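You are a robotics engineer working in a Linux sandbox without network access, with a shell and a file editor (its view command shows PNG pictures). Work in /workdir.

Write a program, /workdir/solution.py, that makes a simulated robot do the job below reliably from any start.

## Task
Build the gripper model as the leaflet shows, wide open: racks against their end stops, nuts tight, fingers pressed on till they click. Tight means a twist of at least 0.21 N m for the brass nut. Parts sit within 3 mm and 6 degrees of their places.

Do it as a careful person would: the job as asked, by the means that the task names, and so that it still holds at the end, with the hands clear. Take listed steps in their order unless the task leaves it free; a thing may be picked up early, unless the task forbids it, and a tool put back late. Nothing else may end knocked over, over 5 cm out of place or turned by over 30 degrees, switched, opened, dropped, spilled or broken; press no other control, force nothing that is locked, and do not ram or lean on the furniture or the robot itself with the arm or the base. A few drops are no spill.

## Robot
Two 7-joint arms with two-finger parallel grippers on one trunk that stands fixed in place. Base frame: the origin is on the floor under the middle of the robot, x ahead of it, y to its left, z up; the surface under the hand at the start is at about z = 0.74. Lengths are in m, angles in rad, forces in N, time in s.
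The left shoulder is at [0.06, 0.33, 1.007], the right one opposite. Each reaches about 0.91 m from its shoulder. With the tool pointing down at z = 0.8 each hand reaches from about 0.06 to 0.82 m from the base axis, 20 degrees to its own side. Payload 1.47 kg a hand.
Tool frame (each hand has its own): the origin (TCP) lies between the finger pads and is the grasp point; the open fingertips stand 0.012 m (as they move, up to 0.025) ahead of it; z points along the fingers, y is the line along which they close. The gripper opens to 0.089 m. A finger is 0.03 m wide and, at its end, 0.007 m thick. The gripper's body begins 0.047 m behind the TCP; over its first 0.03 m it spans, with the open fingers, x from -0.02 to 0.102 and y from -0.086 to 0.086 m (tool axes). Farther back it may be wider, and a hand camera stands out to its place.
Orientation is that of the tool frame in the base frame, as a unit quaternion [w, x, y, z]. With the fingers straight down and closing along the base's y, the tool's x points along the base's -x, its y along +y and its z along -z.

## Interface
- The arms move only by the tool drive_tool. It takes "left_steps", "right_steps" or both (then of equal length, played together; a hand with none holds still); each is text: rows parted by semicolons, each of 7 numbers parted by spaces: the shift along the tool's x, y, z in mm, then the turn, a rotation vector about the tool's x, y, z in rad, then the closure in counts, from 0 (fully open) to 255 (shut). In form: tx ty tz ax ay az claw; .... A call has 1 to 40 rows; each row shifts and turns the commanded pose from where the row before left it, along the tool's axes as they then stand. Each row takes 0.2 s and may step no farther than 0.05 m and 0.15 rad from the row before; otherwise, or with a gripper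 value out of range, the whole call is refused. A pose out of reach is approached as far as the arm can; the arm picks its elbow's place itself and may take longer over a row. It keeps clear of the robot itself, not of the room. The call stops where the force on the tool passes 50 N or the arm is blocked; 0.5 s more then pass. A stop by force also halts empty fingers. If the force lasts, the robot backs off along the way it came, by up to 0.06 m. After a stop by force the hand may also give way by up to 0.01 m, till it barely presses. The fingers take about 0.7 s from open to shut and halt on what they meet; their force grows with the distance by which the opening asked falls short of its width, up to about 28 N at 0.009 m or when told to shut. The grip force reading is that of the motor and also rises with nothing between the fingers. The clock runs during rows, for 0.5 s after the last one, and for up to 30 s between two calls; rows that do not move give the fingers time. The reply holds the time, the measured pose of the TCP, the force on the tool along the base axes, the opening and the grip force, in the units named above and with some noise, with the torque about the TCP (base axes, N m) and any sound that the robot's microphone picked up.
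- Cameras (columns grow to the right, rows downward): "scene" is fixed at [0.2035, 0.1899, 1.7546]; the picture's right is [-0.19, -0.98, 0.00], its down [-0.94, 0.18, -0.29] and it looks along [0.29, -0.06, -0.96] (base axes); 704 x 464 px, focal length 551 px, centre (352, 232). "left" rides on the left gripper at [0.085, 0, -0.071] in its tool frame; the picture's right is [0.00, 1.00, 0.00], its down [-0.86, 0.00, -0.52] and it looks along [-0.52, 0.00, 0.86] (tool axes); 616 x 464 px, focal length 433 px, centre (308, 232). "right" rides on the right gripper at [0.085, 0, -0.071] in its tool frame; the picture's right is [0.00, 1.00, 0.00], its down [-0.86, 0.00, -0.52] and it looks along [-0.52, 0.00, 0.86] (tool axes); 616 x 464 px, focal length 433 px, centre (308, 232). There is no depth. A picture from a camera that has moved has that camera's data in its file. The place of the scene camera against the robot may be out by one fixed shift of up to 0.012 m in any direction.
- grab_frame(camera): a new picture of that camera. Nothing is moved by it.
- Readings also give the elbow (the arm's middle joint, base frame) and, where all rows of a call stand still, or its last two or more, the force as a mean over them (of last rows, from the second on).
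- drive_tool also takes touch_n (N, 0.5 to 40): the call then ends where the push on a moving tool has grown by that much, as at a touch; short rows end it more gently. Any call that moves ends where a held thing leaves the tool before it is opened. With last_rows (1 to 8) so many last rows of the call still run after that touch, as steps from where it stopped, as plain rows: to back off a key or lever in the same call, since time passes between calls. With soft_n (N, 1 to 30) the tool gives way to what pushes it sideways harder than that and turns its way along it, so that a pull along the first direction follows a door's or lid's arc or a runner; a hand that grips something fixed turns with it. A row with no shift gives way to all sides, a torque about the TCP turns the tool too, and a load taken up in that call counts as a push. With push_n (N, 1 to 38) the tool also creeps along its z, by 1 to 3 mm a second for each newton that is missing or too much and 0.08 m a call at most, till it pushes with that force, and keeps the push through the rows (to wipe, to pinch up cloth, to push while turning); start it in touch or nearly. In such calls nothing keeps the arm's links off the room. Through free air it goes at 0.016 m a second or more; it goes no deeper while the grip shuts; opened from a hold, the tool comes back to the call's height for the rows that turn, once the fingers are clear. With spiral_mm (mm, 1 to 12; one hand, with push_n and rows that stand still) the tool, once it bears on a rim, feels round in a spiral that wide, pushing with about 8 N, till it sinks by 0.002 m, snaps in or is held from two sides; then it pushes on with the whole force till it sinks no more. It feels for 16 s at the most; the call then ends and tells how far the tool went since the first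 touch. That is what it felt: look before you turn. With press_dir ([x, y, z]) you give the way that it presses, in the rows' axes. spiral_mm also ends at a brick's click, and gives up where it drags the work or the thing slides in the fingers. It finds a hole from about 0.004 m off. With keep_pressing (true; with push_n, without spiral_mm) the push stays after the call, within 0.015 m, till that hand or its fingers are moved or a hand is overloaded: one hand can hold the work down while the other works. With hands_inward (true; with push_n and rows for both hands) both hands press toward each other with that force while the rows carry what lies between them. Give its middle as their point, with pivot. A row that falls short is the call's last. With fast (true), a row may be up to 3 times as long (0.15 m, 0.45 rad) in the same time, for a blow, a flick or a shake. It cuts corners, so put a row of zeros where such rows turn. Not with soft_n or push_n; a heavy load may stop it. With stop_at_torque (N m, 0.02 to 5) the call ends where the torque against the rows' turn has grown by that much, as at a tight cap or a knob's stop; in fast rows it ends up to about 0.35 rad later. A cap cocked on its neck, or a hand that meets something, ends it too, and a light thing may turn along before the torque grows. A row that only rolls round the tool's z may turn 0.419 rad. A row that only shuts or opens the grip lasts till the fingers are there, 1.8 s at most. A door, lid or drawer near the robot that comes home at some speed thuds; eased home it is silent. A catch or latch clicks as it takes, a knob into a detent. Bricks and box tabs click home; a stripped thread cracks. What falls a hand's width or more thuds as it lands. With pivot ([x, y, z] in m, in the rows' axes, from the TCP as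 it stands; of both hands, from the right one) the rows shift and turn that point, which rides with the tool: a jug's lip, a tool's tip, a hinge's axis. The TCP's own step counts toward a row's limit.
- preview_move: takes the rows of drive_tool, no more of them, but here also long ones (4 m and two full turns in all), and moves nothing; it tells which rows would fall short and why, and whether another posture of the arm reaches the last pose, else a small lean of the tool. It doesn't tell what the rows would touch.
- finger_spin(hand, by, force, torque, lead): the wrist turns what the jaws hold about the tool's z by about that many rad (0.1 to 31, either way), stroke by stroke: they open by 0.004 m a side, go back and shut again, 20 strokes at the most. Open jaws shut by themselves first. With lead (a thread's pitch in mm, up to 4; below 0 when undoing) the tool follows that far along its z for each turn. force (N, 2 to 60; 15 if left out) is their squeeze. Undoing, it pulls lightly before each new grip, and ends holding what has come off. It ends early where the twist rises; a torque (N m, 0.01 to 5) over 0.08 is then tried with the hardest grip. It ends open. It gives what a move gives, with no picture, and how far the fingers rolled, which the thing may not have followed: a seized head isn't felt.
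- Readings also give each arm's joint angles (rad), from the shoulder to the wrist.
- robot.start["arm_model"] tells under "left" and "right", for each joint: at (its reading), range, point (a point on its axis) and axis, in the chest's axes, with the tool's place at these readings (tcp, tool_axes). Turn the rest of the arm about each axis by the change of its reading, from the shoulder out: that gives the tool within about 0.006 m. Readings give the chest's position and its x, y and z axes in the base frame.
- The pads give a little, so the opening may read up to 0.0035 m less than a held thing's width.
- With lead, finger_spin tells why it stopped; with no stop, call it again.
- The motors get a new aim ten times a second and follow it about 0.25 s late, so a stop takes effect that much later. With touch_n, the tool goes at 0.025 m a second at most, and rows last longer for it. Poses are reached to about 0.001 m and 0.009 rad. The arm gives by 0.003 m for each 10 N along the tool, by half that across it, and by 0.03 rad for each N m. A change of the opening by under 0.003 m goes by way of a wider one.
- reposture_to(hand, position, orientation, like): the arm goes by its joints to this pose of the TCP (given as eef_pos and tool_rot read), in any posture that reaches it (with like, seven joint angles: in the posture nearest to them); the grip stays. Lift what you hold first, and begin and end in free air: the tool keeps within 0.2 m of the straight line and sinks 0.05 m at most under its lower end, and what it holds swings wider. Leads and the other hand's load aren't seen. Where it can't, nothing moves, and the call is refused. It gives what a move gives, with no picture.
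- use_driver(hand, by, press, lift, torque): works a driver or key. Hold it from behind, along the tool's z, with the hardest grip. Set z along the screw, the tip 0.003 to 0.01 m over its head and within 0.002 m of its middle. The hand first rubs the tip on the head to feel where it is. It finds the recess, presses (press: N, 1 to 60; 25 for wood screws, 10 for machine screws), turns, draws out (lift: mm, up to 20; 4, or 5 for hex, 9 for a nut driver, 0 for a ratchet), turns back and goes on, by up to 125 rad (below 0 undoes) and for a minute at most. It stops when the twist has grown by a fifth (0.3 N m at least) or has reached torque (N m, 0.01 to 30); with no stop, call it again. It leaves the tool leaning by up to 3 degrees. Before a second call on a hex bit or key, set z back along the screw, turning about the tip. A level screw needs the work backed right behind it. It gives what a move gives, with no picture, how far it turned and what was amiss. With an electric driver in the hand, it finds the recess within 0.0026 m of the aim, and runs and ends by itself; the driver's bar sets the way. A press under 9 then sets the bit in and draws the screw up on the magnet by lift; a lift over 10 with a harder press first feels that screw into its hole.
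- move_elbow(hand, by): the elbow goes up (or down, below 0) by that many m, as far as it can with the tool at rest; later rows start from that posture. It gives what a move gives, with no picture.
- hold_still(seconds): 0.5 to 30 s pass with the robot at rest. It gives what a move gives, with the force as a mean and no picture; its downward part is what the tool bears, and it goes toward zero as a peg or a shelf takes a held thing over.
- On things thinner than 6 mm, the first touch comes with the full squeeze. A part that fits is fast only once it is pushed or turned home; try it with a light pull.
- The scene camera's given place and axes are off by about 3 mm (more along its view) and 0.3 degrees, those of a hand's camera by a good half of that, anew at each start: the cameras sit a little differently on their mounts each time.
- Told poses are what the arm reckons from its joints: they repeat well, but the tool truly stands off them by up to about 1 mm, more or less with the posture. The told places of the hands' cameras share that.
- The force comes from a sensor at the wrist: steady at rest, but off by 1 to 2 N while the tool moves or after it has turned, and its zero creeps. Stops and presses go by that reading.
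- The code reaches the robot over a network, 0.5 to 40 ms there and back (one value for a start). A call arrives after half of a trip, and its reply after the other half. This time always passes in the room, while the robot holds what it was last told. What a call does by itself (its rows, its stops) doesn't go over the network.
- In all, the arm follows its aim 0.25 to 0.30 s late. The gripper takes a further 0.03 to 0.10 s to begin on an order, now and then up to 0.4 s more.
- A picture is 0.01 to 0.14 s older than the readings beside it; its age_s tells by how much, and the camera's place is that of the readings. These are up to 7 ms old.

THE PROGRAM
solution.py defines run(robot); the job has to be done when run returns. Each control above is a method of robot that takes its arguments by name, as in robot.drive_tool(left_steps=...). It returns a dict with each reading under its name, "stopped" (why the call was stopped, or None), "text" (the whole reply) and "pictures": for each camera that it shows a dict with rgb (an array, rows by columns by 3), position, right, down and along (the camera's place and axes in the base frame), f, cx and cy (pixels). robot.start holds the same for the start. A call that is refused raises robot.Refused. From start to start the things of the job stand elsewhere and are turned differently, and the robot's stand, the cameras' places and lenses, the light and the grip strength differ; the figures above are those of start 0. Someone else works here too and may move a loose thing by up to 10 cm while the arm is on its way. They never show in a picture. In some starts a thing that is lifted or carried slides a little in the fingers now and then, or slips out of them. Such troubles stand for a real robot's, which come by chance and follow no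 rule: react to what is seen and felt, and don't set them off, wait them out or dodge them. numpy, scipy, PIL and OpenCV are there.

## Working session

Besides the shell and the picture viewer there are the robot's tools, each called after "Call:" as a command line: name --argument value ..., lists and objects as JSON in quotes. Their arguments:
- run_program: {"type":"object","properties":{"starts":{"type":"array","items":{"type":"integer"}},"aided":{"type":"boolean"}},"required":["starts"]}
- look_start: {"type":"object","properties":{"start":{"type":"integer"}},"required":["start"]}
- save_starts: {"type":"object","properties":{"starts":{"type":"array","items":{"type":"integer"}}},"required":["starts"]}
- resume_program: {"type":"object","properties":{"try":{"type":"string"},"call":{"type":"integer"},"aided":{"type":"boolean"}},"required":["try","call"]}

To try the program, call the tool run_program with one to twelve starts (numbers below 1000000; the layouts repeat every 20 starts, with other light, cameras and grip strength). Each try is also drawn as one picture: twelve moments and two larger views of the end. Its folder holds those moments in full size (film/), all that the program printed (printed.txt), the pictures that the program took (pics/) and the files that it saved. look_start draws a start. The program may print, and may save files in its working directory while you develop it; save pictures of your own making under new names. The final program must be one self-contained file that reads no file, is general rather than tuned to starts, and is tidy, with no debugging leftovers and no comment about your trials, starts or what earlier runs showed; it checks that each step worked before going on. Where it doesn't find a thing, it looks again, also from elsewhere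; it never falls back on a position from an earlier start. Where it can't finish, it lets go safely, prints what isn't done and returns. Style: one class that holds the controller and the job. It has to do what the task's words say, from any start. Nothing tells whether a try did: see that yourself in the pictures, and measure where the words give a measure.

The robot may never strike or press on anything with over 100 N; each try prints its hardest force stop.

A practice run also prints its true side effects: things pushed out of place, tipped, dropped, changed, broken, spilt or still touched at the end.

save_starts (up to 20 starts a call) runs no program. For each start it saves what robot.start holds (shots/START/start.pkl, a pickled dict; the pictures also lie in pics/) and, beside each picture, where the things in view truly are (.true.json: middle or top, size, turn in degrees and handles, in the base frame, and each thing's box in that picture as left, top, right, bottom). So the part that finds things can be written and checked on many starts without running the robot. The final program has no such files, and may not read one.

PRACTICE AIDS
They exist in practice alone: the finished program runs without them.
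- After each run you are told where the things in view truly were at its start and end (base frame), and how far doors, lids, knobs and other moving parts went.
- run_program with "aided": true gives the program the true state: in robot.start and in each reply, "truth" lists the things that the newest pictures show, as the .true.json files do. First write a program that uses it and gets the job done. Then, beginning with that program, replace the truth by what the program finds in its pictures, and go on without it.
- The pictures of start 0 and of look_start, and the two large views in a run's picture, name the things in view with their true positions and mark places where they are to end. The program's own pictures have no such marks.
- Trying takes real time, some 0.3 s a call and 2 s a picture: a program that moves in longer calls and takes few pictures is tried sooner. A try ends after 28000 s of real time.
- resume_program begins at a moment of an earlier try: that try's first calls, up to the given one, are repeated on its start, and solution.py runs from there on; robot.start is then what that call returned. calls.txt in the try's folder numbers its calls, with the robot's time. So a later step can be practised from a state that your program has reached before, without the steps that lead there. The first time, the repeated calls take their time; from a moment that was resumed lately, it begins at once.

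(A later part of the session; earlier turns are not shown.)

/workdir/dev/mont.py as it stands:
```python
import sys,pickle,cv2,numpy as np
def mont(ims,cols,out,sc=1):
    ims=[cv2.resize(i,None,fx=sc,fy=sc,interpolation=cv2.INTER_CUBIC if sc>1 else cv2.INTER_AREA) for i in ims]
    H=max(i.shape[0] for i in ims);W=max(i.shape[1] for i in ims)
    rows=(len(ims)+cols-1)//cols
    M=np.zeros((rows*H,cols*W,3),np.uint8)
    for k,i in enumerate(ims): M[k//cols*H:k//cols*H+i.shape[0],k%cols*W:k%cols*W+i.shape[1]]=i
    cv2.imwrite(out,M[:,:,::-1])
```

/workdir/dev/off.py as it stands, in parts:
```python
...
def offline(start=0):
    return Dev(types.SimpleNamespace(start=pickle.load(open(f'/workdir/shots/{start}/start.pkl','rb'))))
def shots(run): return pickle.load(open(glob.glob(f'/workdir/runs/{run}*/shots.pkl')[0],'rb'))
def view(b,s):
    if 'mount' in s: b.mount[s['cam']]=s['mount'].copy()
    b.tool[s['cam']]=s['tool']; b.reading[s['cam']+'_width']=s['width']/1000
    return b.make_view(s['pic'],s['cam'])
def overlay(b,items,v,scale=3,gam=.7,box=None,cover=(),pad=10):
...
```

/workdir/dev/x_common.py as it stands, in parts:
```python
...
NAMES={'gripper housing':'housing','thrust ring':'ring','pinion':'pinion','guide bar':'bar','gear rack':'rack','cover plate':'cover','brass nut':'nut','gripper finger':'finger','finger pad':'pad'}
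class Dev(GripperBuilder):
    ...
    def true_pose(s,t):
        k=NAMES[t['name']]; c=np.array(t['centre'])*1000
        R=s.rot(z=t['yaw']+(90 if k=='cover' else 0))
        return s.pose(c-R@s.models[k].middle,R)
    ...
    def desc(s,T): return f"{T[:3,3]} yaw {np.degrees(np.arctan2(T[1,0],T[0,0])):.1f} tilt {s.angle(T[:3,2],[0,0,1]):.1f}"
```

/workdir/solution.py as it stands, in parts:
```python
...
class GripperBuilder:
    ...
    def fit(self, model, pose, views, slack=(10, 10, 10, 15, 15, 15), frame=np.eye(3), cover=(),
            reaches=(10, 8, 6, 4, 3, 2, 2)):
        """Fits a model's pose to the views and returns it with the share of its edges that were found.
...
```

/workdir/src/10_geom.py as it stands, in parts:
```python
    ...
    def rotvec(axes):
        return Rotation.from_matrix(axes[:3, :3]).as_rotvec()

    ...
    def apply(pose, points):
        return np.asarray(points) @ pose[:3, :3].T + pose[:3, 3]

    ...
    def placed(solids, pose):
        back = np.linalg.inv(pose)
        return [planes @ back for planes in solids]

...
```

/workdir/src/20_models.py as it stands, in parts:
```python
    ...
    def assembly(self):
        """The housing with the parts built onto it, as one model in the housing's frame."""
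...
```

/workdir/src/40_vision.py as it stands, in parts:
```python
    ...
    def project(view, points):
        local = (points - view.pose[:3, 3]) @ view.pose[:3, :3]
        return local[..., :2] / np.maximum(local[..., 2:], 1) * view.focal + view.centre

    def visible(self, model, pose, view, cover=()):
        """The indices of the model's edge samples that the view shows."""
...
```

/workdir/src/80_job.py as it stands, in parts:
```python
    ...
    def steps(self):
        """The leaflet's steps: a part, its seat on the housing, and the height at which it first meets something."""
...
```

```bash
cd /workdir; cut -c1-230 runs/014*/printed.txt | head -150
```

```text
[60] housing [375.15 100.02 798.02] yaw -89.9 tilt 0.2 true [375.  100.  797.9] yaw -90.0 tilt 0.0 {'left': array([ 3.37,  2.57, -3.18,  0.  , -0.01, -0.  ]), 'right': array([-0.23, -0.19,  0.43, -0.  ,  0.  ,  0.  ])}
[71] == ring left [409.8  229.2  752.06] yaw 37.5 tilt 0.0 0.67 true [410. 230. 752.] yaw 37.0 tilt 0.0
[71] grip [0.  0.  1.5] 22 16
[77] pre [-0.26  0.18  0.18] 0.62
[80] gripped 22.0 of 22 off [-0.57 -0.48 -0.29] [0.  0.1 0.4]
[84] hold [-0.25  0.65 -0.01] 0.72 free [ 0.66  0.69 -1.11] [ 0.03 -0.18 -0.  ] 0.78
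[84] housing moved (tool axes) [ 0.86  0.72 -0.01] -0.08 0.7
[88] sink [-0.1   0.03  0.42] [0.  0.1 0.5] [0.02, 0.03, 0.0] []
[91] after [0.49 0.16 0.03] yaw 149.9 tilt 0.0 0.73
[102] == pinion right [276.95 -93.61 752.7 ] yaw 156.5 tilt 0.0 0.54 true [277. -94. 752.] yaw 157.0 tilt 0.0
[102] grip [-0.   0.   1.5] 39.5 16
[107] pre [-0.01  0.15  0.34] 0.52
[112] gripped 40.300000000000004 of 39.5 off [ 0.16  0.32 -0.71] [-0.2  0.2 -0.3]
[115] hold [ 0.54 -0.29 -0.03] 0.4 free [ 3.09 -0.33 -2.64] [ 0.02  0.01 -0.06] 0.51
[115] housing moved (tool axes) [ 0.59  0.2  -0.02] 0.51 0.47
[120] sink [ 0.43 -0.02  0.93] [ 0.2 -0.1  0.9] [0.0, 0.05, 0.0] []
[123] after [0.14 0.21 8.26] yaw -94.8 tilt 0.1 0.4
[136] == bar left [547.85 260.16 752.49] yaw -112.3 tilt 0.0 0.85 true [548. 261. 752.] yaw -112.0 tilt 0.0
[136] grip [0.  0.  5.5] 20 16
[138] pre [-0.08  0.23 -0.32] 0.79
[142] gripped 20.0 of 20 off [-0.26 -0.26  0.77] [-0.2 -0.1  0.3]
[146] hold [-0.47  0.83 -0.06] 0.68 free [ 0.1   0.88 -0.91] [0.01 0.45 0.03] 0.78
[146] housing moved (tool axes) [0.97 0.06 0.01] -0.56 0.7
[150] sink [-0.09  0.78  0.54] [ 0.  -0.1  0.7] [0.0, 0.06, -0.05] []
[153] after [-0.55 43.88  0.29] yaw 0.1 tilt 0.1 0.86
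[163] == bar right [ 505.01 -240.16  741.28] yaw 4.7 tilt 0.1 0.89 true [ 505. -240.  740.] yaw 5.0 tilt 0.0
[163] grip [-0.  0. 12.] 20 16
[168] pre [0.21 0.26 0.42] 0.76
[172] gripped 20.0 of 20 off [-0.1  -0.17  0.18] [-0.4  0.   0.3]
[177] hold [ 0.24 -0.51  0.02] 0.8 free [ 0.12 -0.52  0.23] [ 0.01 -0.15  0.06] 0.82
[177] housing moved (tool axes) [0.15 0.91 0.01] 0.48 0.38
[180] sink [ 0.23  0.64 33.8 ] [0.3 0.3 0.2] [0.06, 0.07, 0.0] []
[189] spiral [-1.17  2.44  2.1 ] stopped in row 3 (right hand): it sank and bears again, or is held from two sides; the commanded pose is now the measured one
[190] sink [-0.01  0.4   2.1 ] [ 0.4  0.2 -0.2] [-0.01, 0.02, -0.01] []
[207] spiral [-0.61 -1.4   1.9 ] None
[208] sink [-0.01  0.3   2.  ] [ 0.2 -0.2  0. ] [0.1, 0.03, 0.0] []
[225] spiral [-0.41 -1.6   1.8 ] None
[229] after [  0.76 -44.63   0.35] yaw -178.7 tilt 0.1 0.72
[241] == rack left [447.58 348.88 752.52] yaw -87.9 tilt 0.1 0.66 true [447.95 350.38 752.25] yaw -88.0 tilt 0.0
[241] grip [ 0.   0.  15.5] 18 16
[246] pre [ 0.22 -0.22 -0.17] 0.53
[250] gripped 18.0 of 18 off [-0.25 -0.13 -0.45] [0.3 0.  0.6]
[254] hold [-0.2   0.72 -0.01] 0.24 free [ 0.26  1.62 -0.64] [-0.06  0.2   0.16] 0.59
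[254] housing moved (tool axes) [-0.61  1.59 -0.  ] 0.57 0.56
[256] sink [ 0.44  0.46 11.1 ] [-0.1  0.4  0.2] [0.0, -0.03, 0.01] []
[259] spiral [ 0.84 -0.24  1.1 ] stopped in row 3 (left hand): it sank and bears again, or is held from two sides; the commanded pose is now the measured one
[262] after [-53.33   0.54   0.18] yaw -0.0 tilt 0.3 0.67
[272] == rack right [ 454.39 -160.13  753.65] yaw 131.8 tilt 0.1 0.64 true [ 454.34 -160.33  752.25] yaw 132.0 tilt 0.0
[272] grip [ 0.   0.  15.5] 18 16
[276] pre [-0.03  0.22  0.32] 0.62
[280] gripped 18.0 of 18 off [-0.61  0.04 -0.43] [0.2 0.1 0.1]
[284] hold [ 0.5  -0.68  0.03] 0.72 free [ 0.36 -0.89  0.77] [-0.11  1.3   0.04] 0.74
[284] housing moved (tool axes) [-0.82 -2.4  -0.  ] -0.05 0.52
[287] sink [0.33 0.44 6.05] [ 0.3 -0.3 -0.9] [-0.01, -0.03, 0.0] []
[296] spiral [2.33 4.74 1.95] stopped in row 3 (right hand): it sank and bears again, or is held from two sides; the commanded pose is now the measured one
[297] sink [-0.01  0.1   1.95] [-0.3 -0.4  0.1] [-0.02, -0.03, -0.02] []
[310] spiral [ 0.29 -2.2   1.55] stopped in row 3 (right hand): it sank and bears again, or is held from two sides; the commanded pose is now the measured one
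[311] sink [-0.11  0.1   1.45] [0.  0.  0.1] [-0.02, 0.01, 0.03] []
[314] after [55.66  0.94 -0.02] yaw 180.0 tilt 0.1 0.14
[326] == cover left [524.87  59.35 751.64] yaw -107.2 tilt 0.1 0.74 true [525.  60. 752.] yaw -107.0 tilt 0.0
[326] grip [0.  0.  1.5] 48 16
[329] pre [-0.18  0.1  -0.01] 0.7
[333] gripped 48.099999999999994 of 48 off [ 0.37 -0.48  0.44] [0.1 0.3 0. ]
[339] hold [-0.91  1.23 -0.07] 0.61 free [-0.39  1.43 -0.94] [ 0.    0.15 -0.02] 0.74
[339] housing moved (tool axes) [0.2  1.81 0.  ] -0.13 0.59
[341] sink [0.31 0.   8.83] [-0.3  0.   0.4] [0.0, -0.03, -0.01] []
[359] spiral [-0.49 -1.1   0.33] None
[363] after [-1.47 -0.74 16.19] yaw 90.1 tilt 0.3 0.3
[370] == nut left [295.04 326.33 751.7 ] yaw 69.2 tilt 0.0 0.65 true [295.  327.  751.5] yaw 69.0 tilt 0.0
[370] grip [0. 0. 2.] 29 16
[374] pre [-0.15 -0.22  0.66] 0.66
[378] gripped 28.8 of 29 off [ 0.25  0.04 -0.12] [-0.4  0.3  0.7]
[382] hold [-0.25  0.69 -0.02] 0.63 free [ 0.7   0.72 -0.94] [0.05 0.25 0.13] 0.68
[382] housing moved (tool axes) [0.28 0.12 0.  ] -0.13 0.63
[386] sink [-0.48  0.36  6.69] [-0.4  0.1  0.3] [0.02, 0.06, 0.0] []
[448] spin [-0.58  1.16  3.59] [-0.6  0.8 -0.9] ['fingers rolled: 17.628', 'strokes: 7'] None
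[508] spin [-0.48  0.56  0.19] [-0.9  1.1 -1. ] ['fingers rolled: 15.708', 'strokes: 6'] None
[527] spin [0.82 1.16 0.29] [0.  0.  0.1] ['fingers rolled: 0.017', 'strokes: 2', 'stopped: the twist at the wrist rose to the torque asked for'] the twist at the wrist rose to the torque asked for
[530] after [-0.31 44.09 24.15] yaw 118.1 tilt 0.1 0.65
[540] == nut right [ 279.25 -216.64  752.31] yaw -158.7 tilt 0.0 0.73 true [ 279.  -217.   751.5] yaw -159.0 tilt 0.0
[540] grip [0. 0. 2.] 29 16
[544] pre [-0.03  0.11  0.5 ] 0.72
[547] gripped 28.8 of 29 off [0.07 0.15 0.33] [-0.3  0.1  0. ]
[551] hold [ 0.   -0.6  -0.02] 0.63 free [ 0.77 -0.65 -0.74] [-0.06  0.13 -0.04] 0.66
[551] housing moved (tool axes) [0.05 0.21 0.  ] 0.0 0.37
[555] sink [-0.41  0.71  7.95] [ 0.2  3.4 -2.9] [0.01, -0.01, -0.03] []
[619] spin [-0.81  0.81  4.25] [-0.1  0.   0.2] ['fingers rolled: 19.373', 'strokes: 7'] None
[686] spin [-0.81  0.51  3.05] [-0.3  0.1  0.4] ['fingers rolled: 14.207', 'strokes: 7', 'stopped: the twist at the wrist rose to the torque asked for'] the twist at the wrist rose to the torque asked for
[689] after [ -0.34 -45.    24.15] yaw -34.5 tilt 0.1 0.58
[699] == finger left [398.91 399.9  752.17] yaw 4.3 tilt 0.1 0.68 true [399. 401. 752.] yaw 4.0 tilt 0.0
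[699] grip [-3.  0.  3.] 22 16
[705] pre [ 0.18 -0.05 -0.04] 0.66
[709] gripped 22.0 of 22 off [ 0.19 -0.82 -0.02] [-0.2  0.1  0.2]
[714] hold [ 0.46  0.71 -0.02] 0.56 free [ 0.81  0.71 -0.6 ] [ 0.01  0.43 -0.02] 0.6
[714] housing moved (tool axes) [ 0.94  1.49 -0.01] 0.7 0.59
[718] sink [ 0.58 -0.05 10.63] [-0.4  0.   0.5] [0.04, 0.0, 0.0] []
[720] sink [ 0.98 -0.45 10.63] [0.3 0.4 0.4] [-0.01, 0.01, -0.01] []
[721] sink [ 0.58 -0.55  9.73] [ 0.1 -0.2 -0.4] [0.03, 0.02, 0.01] []
[724] after [-43.56   1.69  25.16] yaw -0.8 tilt 0.2 0.53
[734] == finger right [ 332.21 -146.68  752.86] yaw -173.9 tilt 0.1 0.71 true [ 332. -147.  752.] yaw -174.0 tilt 0.0
[734] grip [0. 0. 3.] 42 16
[737] pre [-0.09  0.02  0.34] 0.71
[741] gripped 41.9 of 42 off [-0.11  0.   -0.52] [ 0.   0.2 -0.2]
[746] hold [-0.29 -0.91 -0.02] 0.62 free [ 0.36 -0.81 -0.58] [ 0.09  0.89 -0.2 ] 0.65
[746] housing moved (tool axes) [-0.08 -2.59  0.01] 0.11 0.51
[749] sink [ 0.12  0.12 11.45] [0.2 0.3 0.4] [-0.03, 0.01, 0.01] []
[750] sink [ 0.32  0.42 11.45] [0.3 0.2 0.4] [0.02, 0.01, -0.01] []
[752] sink [0.92 1.42 0.25] [-4.1 -3.8 19.8] [-0.33, -0.04, -0.08] ['heard: snap']
[757] after [45.61  0.11 25.09] yaw 179.4 tilt 0.1 0.28
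[767] == pad left [364.01 222.25 751.69] yaw -153.0 tilt 0.0 0.66 true [364. 223. 752.] yaw -153.0 tilt 0.0
[767] grip [0. 0. 6.] 14 16
[772] pre [-0.28 -0.08 -0.03] 0.66
[775] gripped 14.0 of 14 off [ 0.61  0.03 -0.17] [ 0.3  0.  -0.1]
[780] hold [-1.36  0.   -0.  ] 0.46 free [ 0.68  0.   -4.46] [-0.   -9.78 -0.01] 0.73
[780] housing moved (tool axes) [1.01 1.58 0.01] -0.19 0.51
[784] sink [ 0.89 -0.76 18.45] [ 0.3  0.2 -0.1] [0.02, 0.06, 0.0] ['heard: snap']
[786] sink [ 0.59 -0.16 13.65] [-0.6  0.5  1.4] [0.01, 0.05, 0.02] []
[787] sink [ 0.89 -0.96 12.55] [-0.6  0.9  1.5] [0.0, 0.13, -0.04] []
[790] after [-30.05  -2.31  58.51] yaw -1.3 tilt 0.0 0.1
[802] == pad right [365.01  -8.42 752.33] yaw -96.6 tilt 0.1 0.65 true [365.  -9. 752.] yaw -97.0 tilt 0.0
[802] grip [0. 0. 3.] 22 16
[811] pre [ 0.26 -0.07 -0.07] 0.53
[815] gripped 22.3 of 22 off [-0.37 -0.21 -0.37] [ 0.  -0.2  0.2]
[822] hold [-0.64  0.    0.01] 0.48 free [ 2.46  0.   -5.3 ] [ -0.07 -11.69   0.67] 0.69
[822] housing moved (tool axes) [ 1.24 -0.44 -0.01] 0.52 0.68
[827] sink [-0.28  0.54 19.17] [ 0.1  2.3 -0.7] [0.07, 0.05, 0.0] []
[828] sink [-0.08  1.34 16.27] [1.3 3.5 0.8] [0.01, 0.04, 0.02] []
[830] sink [-0.08  1.54 14.47] [1.3 3.4 0.9] [-0.06, -0.02, 0.02] []
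[833] after [28.55  0.18 58.49] yaw 179.2 tilt 0.0 0.56
```

```bash
cd /workdir/dev; cat > h1.py <<'E'
from off import *
b=offline(); S=shots('014'); ims=[]; steps=b.steps()
print(S[15].keys())
for i,s in enumerate(S):
    if s['tag']!='' or not s.get('held'): continue
    b.built=[Record(**d) for d in s['built']]; v=view(b,s); kind,grip=s['held']; m=b.models[kind]
    P=v.tool@np.linalg.inv(grip); A=b.assembly(); H=s['housing']; T=v.tool
    P2,s2=b.fit(m,P,[v],(1,1,.5,.5,.5,1),T,reaches=(8,6,4,3,2,2))
    cov=b.placed(m.planes,P2)
    H2,s1=b.fit(A,H,[v],(3,3,1,.5,.5,2),cover=cov,reaches=(10,8,6,4,3,2,2))
    t=[t for t in s['truth'] if 'housing' in t['name']]
    rel=lambda H,P:(np.linalg.inv(H)@P)
    r=rel(H2,P2)
    print(i,kind,s['cam'],'H',(H2-H)[:3,3]@T[:3,:3],np.degrees(b.rotvec(H2@np.linalg.inv(H)))@T[:3,:3],round(s1,2),'P',(P2-P)[:3,3]@T[:3,:3],np.degrees(b.rotvec(P2@np.linalg.inv(P)))@T[:3,:3],round(s2,2),'|',b.desc(r), 'Hz',H2[2,3].round(1))
    if i in (30,35,40,45,60,65,70,75): ims.append(overlay(b,[(m,P2)],v,scale=2,box=(130,150,490,440),gam=.55)); 
    if i in (30,35,40,45,60,65,70,75):
        j=b.visible(A,H2,v,cov)
        for p in (b.project(v,b.apply(H2,A.points[j]))-(130,150)+.5)*2-.5: cv2.circle(ims[-1],tuple(int(x) for x in np.round(p*16)),14,(0,255,0),-1,cv2.LINE_AA,4)
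mont(ims[4:],2,'/workdir/v/a.png'); mont(ims[:4],2,'/workdir/v/b.png')
E
python3 h1.py
```

```text
dict_keys(['tag', 'cam', 'pic', 'tool', 'width', 'mount', 'truth'])Traceback (most recent call last):
  File "/workdir/dev/h1.py", line 19, in <module>
    mont(ims[4:],2,'/workdir/v/a.png'); mont(ims[:4],2,'/workdir/v/b.png')
    ~~~~^^^^^^^^^^^^^^^^^^^^^^^^^^^^^^
  File "/workdir/dev/mont.py", line 4, in mont
    H=max(i.shape[0] for i in ims);W=max(i.shape[1] for i in ims)
ValueError: max() iterable argument is empty
```

View /workdir/v/a.png

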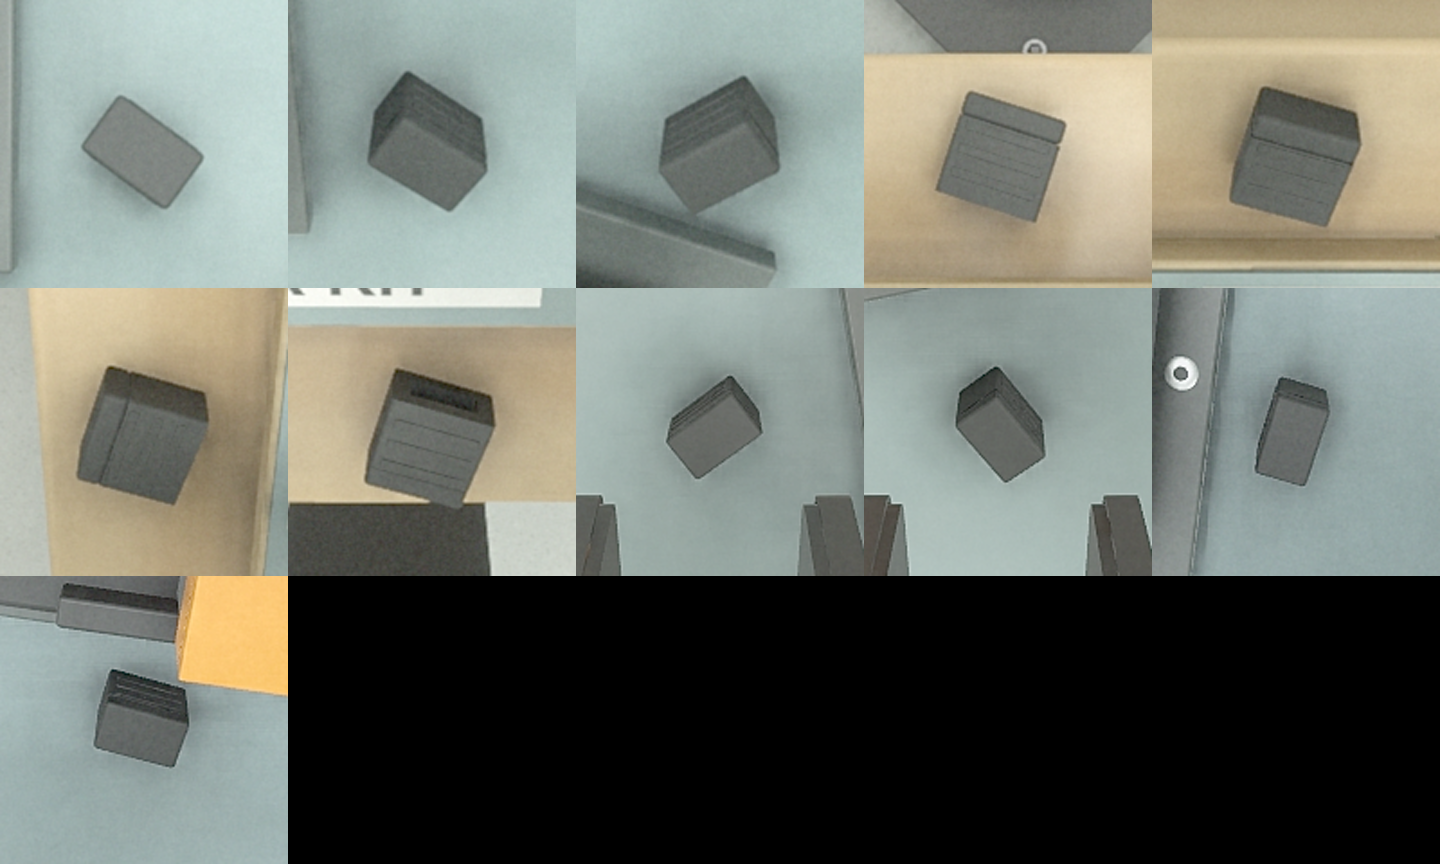

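```bash
cd /workdir/dev; cat > h1.py <<'E'
from off import *
b=offline(); S=shots('014'); ims=[]; steps=b.steps(); n=0
for i,s in enumerate(S):
    if s['tag']!='': continue
    b.built=steps[:n]; kind=steps[n].kind; n+=1; v=view(b,s); m=b.models[kind]; T=v.tool
    t=min([t for t in s['truth'] if NAMES.get(t['name'])==kind],key=lambda t:np.linalg.norm(np.array(t['centre'])*1000-T[:3,3]))
    P=b.true_pose(t); A=b.assembly(); H=b.true_pose([t for t in s['truth'] if 'housing' in t['name']][0])
    P2,s2=b.fit(m,P,[v],(1,1,.5,.5,.5,1),T,reaches=(8,6,4,3,2,2))
    cov=b.placed(m.planes,P2)
    H2,s1=b.fit(A,H,[v],(3,3,1,.5,.5,2),cover=cov,reaches=(10,8,6,4,3,2,2))
    rel=lambda H,P:(np.linalg.inv(H)@P)
    r=rel(H2,P2)
    print(i,kind,s['cam'],'H',(H2-H)[:3,3]@T[:3,:3],np.degrees(b.rotvec(H2@np.linalg.inv(H)))@T[:3,:3],round(s1,2),'P',(P2-P)[:3,3]@T[:3,:3],np.degrees(b.rotvec(P2@np.linalg.inv(P)))@T[:3,:3],round(s2,2),'|',b.desc(r), 'true',rel(H,P)[:3,3])
    if i in (30,35,40,45,60,65,70,75): 
        ims.append(overlay(b,[(m,P2)],v,scale=2,box=(130,150,490,440),gam=.55)); 
        j=b.visible(A,H2,v,cov)
        for p in (b.project(v,b.apply(H2,A.points[j]))-(130,150)+.5)*2-.5: cv2.circle(ims[-1],tuple(int(x) for x in np.round(p*16)),14,(0,255,0),-1,cv2.LINE_AA,4)
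mont(ims[4:],2,'/workdir/v/a.png'); mont(ims[:4],2,'/workdir/v/b.png')
E
python3 h1.py
```

```text
15 ring left H [ 0.88  0.6  -0.25] [ 0.38 -0.05  0.05] 0.72 P [ 0.62  0.38 -0.73] [ 0.65  0.07 -0.02] 0.84 | [-1.28 -0.58 31.58] yaw 149.1 tilt 0.3 true [-1.  -1.  31.1]
20 pinion right H [ 0.66 -0.34 -0.83] [-0.2  -0.2  -0.63] 0.67 P [ 0.98 -0.6  -1.15] [ 0.13 -0.25  0.34] 0.56 | [ 0.81 -0.2  30.37] yaw -95.0 tilt 0.3 true [ 1.    0.   30.05]
25 bar left H [1.17 0.67 0.1 ] [0.51 0.02 0.11] 0.69 P [ 1.4   1.16 -0.35] [0.15 0.61 0.38] 0.83 | [-1.83 43.89 42.11] yaw 0.7 tilt 0.7 true [-2.   44.   42.05]
30 bar right H [ 0.97 -0.3  -1.93] [-0.99 -0.02 -0.32] 0.59 P [ 0.03 -0.55 -0.83] [-0.17 -0.13  0.14] 0.88 | [  1.71 -43.57  39.71] yaw 179.5 tilt 0.8 true [  1.   -44.    40.05]
35 rack left H [ 0.61  1.68 -0.26] [ 0.38 -0.27  0.16] 0.6 P [ 0.15  1.53 -0.53] [-0.18  0.57 -0.55] 0.68 | [-53.52   0.56  24.22] yaw -0.3 tilt 1.0 true [-53.2    1.28  24.3 ]
40 rack right H [ 0.47 -0.66 -0.51] [-0.26 -0.56  0.03] 0.56 P [ 1.18 -1.3  -1.11] [-0.15  1.15 -0.1 ] 0.82 | [54.87 -0.11 23.65] yaw -179.9 tilt 1.7 true [55.4  -0.61 23.3 ]
45 cover left H [0.62 0.13 0.67] [-1.11 -0.42 -0.19] 0.42 P [ 0.34  1.73 -0.55] [ 0.03  0.39 -0.47] 0.81 | [ 1.39 -1.6  42.29] yaw 89.3 tilt 1.4 true [-1.02 -0.98 41.1 ]
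50 nut left H [0.69 0.74 0.18] [-0.17 -0.02 -0.37] 0.37 P [ 0.27  0.84 -0.32] [ 0.69  0.41 -0.3 ] 0.71 | [ 1.67 43.64 42.17] yaw 119.9 tilt 1.0 true [ 1.77 43.98 41.55]
55 nut right H [ 0.78 -0.85 -1.95] [-0.8   0.15 -0.42] 0.46 P [ 0.17  0.05 -0.67] [-0.74 -0.13 -0.33] 0.7 | [  1.03 -43.51  38.85] yaw -31.1 tilt 0.3 true [  1.21 -45.03  39.55]
60 finger left H [ 1.98  0.03 -0.98] [ 0.43  0.84 -0.22] 0.49 P [ 0.41  0.48 -0.83] [0.49 0.27 0.23] 0.68 | [-41.91   1.75  43.51] yaw -0.4 tilt 0.6 true [-40.98   1.72  43.05]
65 finger right H [ 0.11 -0.38 -0.55] [ 0.02 -0.21 -0.69] 0.36 P [ 0.01 -1.19 -0.34] [ 0.34  0.67 -0.56] 0.67 | [44.19 -0.58 43.86] yaw 179.9 tilt 0.9 true [45.01  0.21 44.05]
70 pad left H [1.17 1.41 0.36] [ 0.19  0.01 -0.07] 0.5 P [ 0.91  0.01 -1.43] [-0.06  0.26  0.06] 0.38 | [-30.73  -1.71  86.82] yaw 0.9 tilt 0.4 true [-29.03  -1.49  85.15]
75 pad right H [-0.09  0.65 -1.21] [-0.24  0.02 -0.55] 0.5 P [-0.56 -0.02  0.09] [-0.44 -0.01  1.29] 0.58 | [30.46 -0.13 82.86] yaw 178.2 tilt 0.2 true [30.01  0.48 84.15]
```

View /workdir/v/a.png

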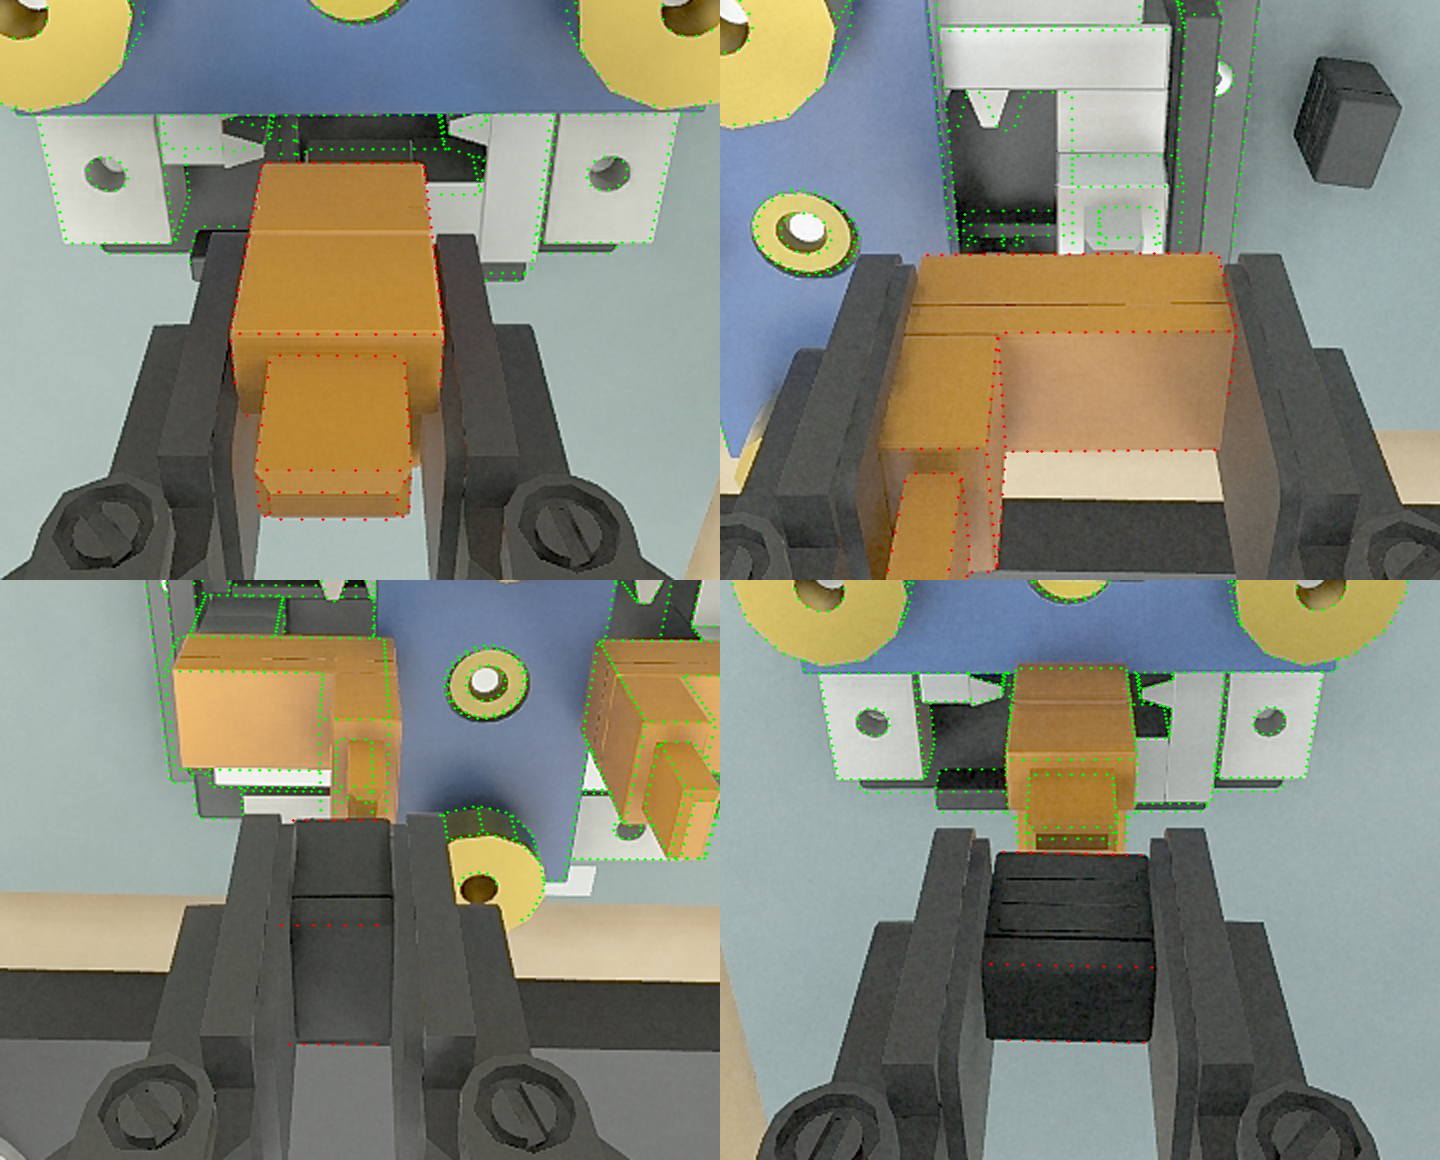

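```bash
cd /workdir/dev; ls ../runs/014*/; cat > h2.py <<'E'
from off import *
b=offline(); S=shots('014'); steps=b.steps()
for i in (36,41,46,51,56,61,66,71,76,77):
    s=S[i]; H=b.true_pose([t for t in s['truth'] if 'housing' in t['name']][0]); Hi=np.linalg.inv(H)
    print(i,H[:3,3],[(NAMES[t['name']],(Hi@b.true_pose(t))[:3,3].round(1).tolist()) for t in s['truth'] if NAMES.get(t['name']) in('rack','finger','pad') and t['centre'][2]>.79])
print([t for t in S[77]['truth'] if 'rack' in t['name'] or 'housing' in t['name']])
ims=[]
for i,n in ((36,5),(41,6),(66,11),(77,13)):
    s=S[i]; v=view(b,s); b.built=steps[:n]; H=b.true_pose([t for t in s['truth'] if 'housing' in t['name']][0])
    cov=[x for st in b.built for x in b.placed(b.models[st.kind].planes,H@st.seat)]
    H,sc=b.fit(b.models['housing'],H,[v],(3,3,1,.5,.5,2),cover=cov); it=[(b.models['housing'],H)]
    for st in b.built:
        if st.kind=='rack':
            P,s2=b.fit(b.models['rack'],H@st.seat,[v],(3,1,1,.5,.5,2),H,cover=cov+b.placed(b.models['housing'].planes,H)); it.append((b.models['rack'],P)); print(i,sc,b.desc(np.linalg.inv(H)@P),s2)
    ims.append(overlay(b,it,v,scale=1.4,box=(50,60,566,464),gam=.6,cover=cov))
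mont(ims,2,'/workdir/v/a.png')
E
python3 h2.py
```

```text
calls.txt
film
film.png
pics
printed.txt
shots.pkl
solution.py
36 [374.   99.  797.9] [('rack', [-53.4, 0.6, 0.3])]
41 [374.   99.  797.9] [('rack', [-50.4, -0.5, 0.3]), ('rack', [51.4, 1.5, 0.3])]
46 [374.   99.  797.9] [('rack', [-50.4, -0.5, 0.3]), ('rack', [51.4, 1.5, 0.3])]
51 [375.   99.  797.9] [('rack', [-50.4, -1.5, 0.3]), ('rack', [51.4, 0.5, 0.3])]
56 [373.   99.  797.9] [('rack', [-50.4, -0.5, 0.3]), ('rack', [51.4, 1.5, 0.3])]
61 [373.   99.  797.9] [('rack', [-51.4, 0.5, 0.3]), ('rack', [51.4, 1.5, 0.3]), ('finger', [-41.0, 1.7, 27.1])]
66 [373.   99.  797.9] [('rack', [-51.4, 0.5, 0.3]), ('rack', [53.4, 0.4, 0.3]), ('finger', [-41.0, 1.7, 27.1]), ('finger', [43.0, 0.2, 26.1])]
71 [373.   99.  797.9] [('rack', [-52.6, -0.1, 0.3]), ('pad', [-27.0, -0.5, 67.1]), ('rack', [53.4, 1.4, 0.3]), ('finger', [-42.0, 0.7, 26.1]), ('finger', [43.0, 0.2, 26.1])]
76 [373.   99.  797.9] [('rack', [-52.6, -0.1, 0.3]), ('pad', [-27.0, 0.5, 60.1]), ('rack', [53.6, 1.1, 0.3]), ('pad', [28.0, 0.5, 60.1]), ('finger', [-42.0, 0.7, 26.1]), ('finger', [43.0, 0.2, 26.1])]
77 [373.   99.  797.9] [('rack', [-52.6, -0.1, 0.3]), ('pad', [-27.0, 0.5, 60.1]), ('rack', [53.6, 1.1, 0.3]), ('pad', [28.0, 0.5, 60.1]), ('finger', [-42.0, 0.7, 26.1]), ('finger', [43.0, 0.2, 26.1])]
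[{'name': 'gripper housing', 'centre': [0.373, 0.099, 0.791], 'size': [0.17, 0.132, 0.078], 'yaw': -89.0, 'tilt': 0, 'foot_top_z': [0.752, 0.83]}, {'name': 'gear rack', 'centre': [0.362, 0.111, 0.816], 'size': [0.098, 0.043, 0.036], 'yaw': -88.0, 'tilt': 0, 'foot_top_z': [0.798, 0.833]}, {'name': 'gear rack', 'centre': [0.385, 0.086, 0.816], 'size': [0.098, 0.043, 0.036], 'yaw': 92.0, 'tilt': 0, 'foot_top_z': [0.798, 0.833]}]
36 0.6116152306348245 [-53.35   1.22   0.62] yaw -0.2 tilt 0.4 0.7230362251466347
41 0.5250626921283492 [-53.5   -0.17   0.15] yaw -0.9 tilt 0.0 0.16764334211997242
41 0.5250626921283492 [51.22  1.6   0.8 ] yaw -180.0 tilt 0.9 0.774938943778063
66 0.6112527661143023 [-53.5  -0.    0. ] yaw -0.0 tilt 0.0 0.0
66 0.6112527661143023 [53.36  0.42 -0.14] yaw 179.6 tilt 0.0 0.3862938621231325
77 0.6013928887582104 [-53.5  -0.   -0. ] yaw 0.0 tilt 0.0 0.0
77 0.6013928887582104 [53.58  0.64 -0.37] yaw -180.0 tilt 0.1 0.4913451215003165
```

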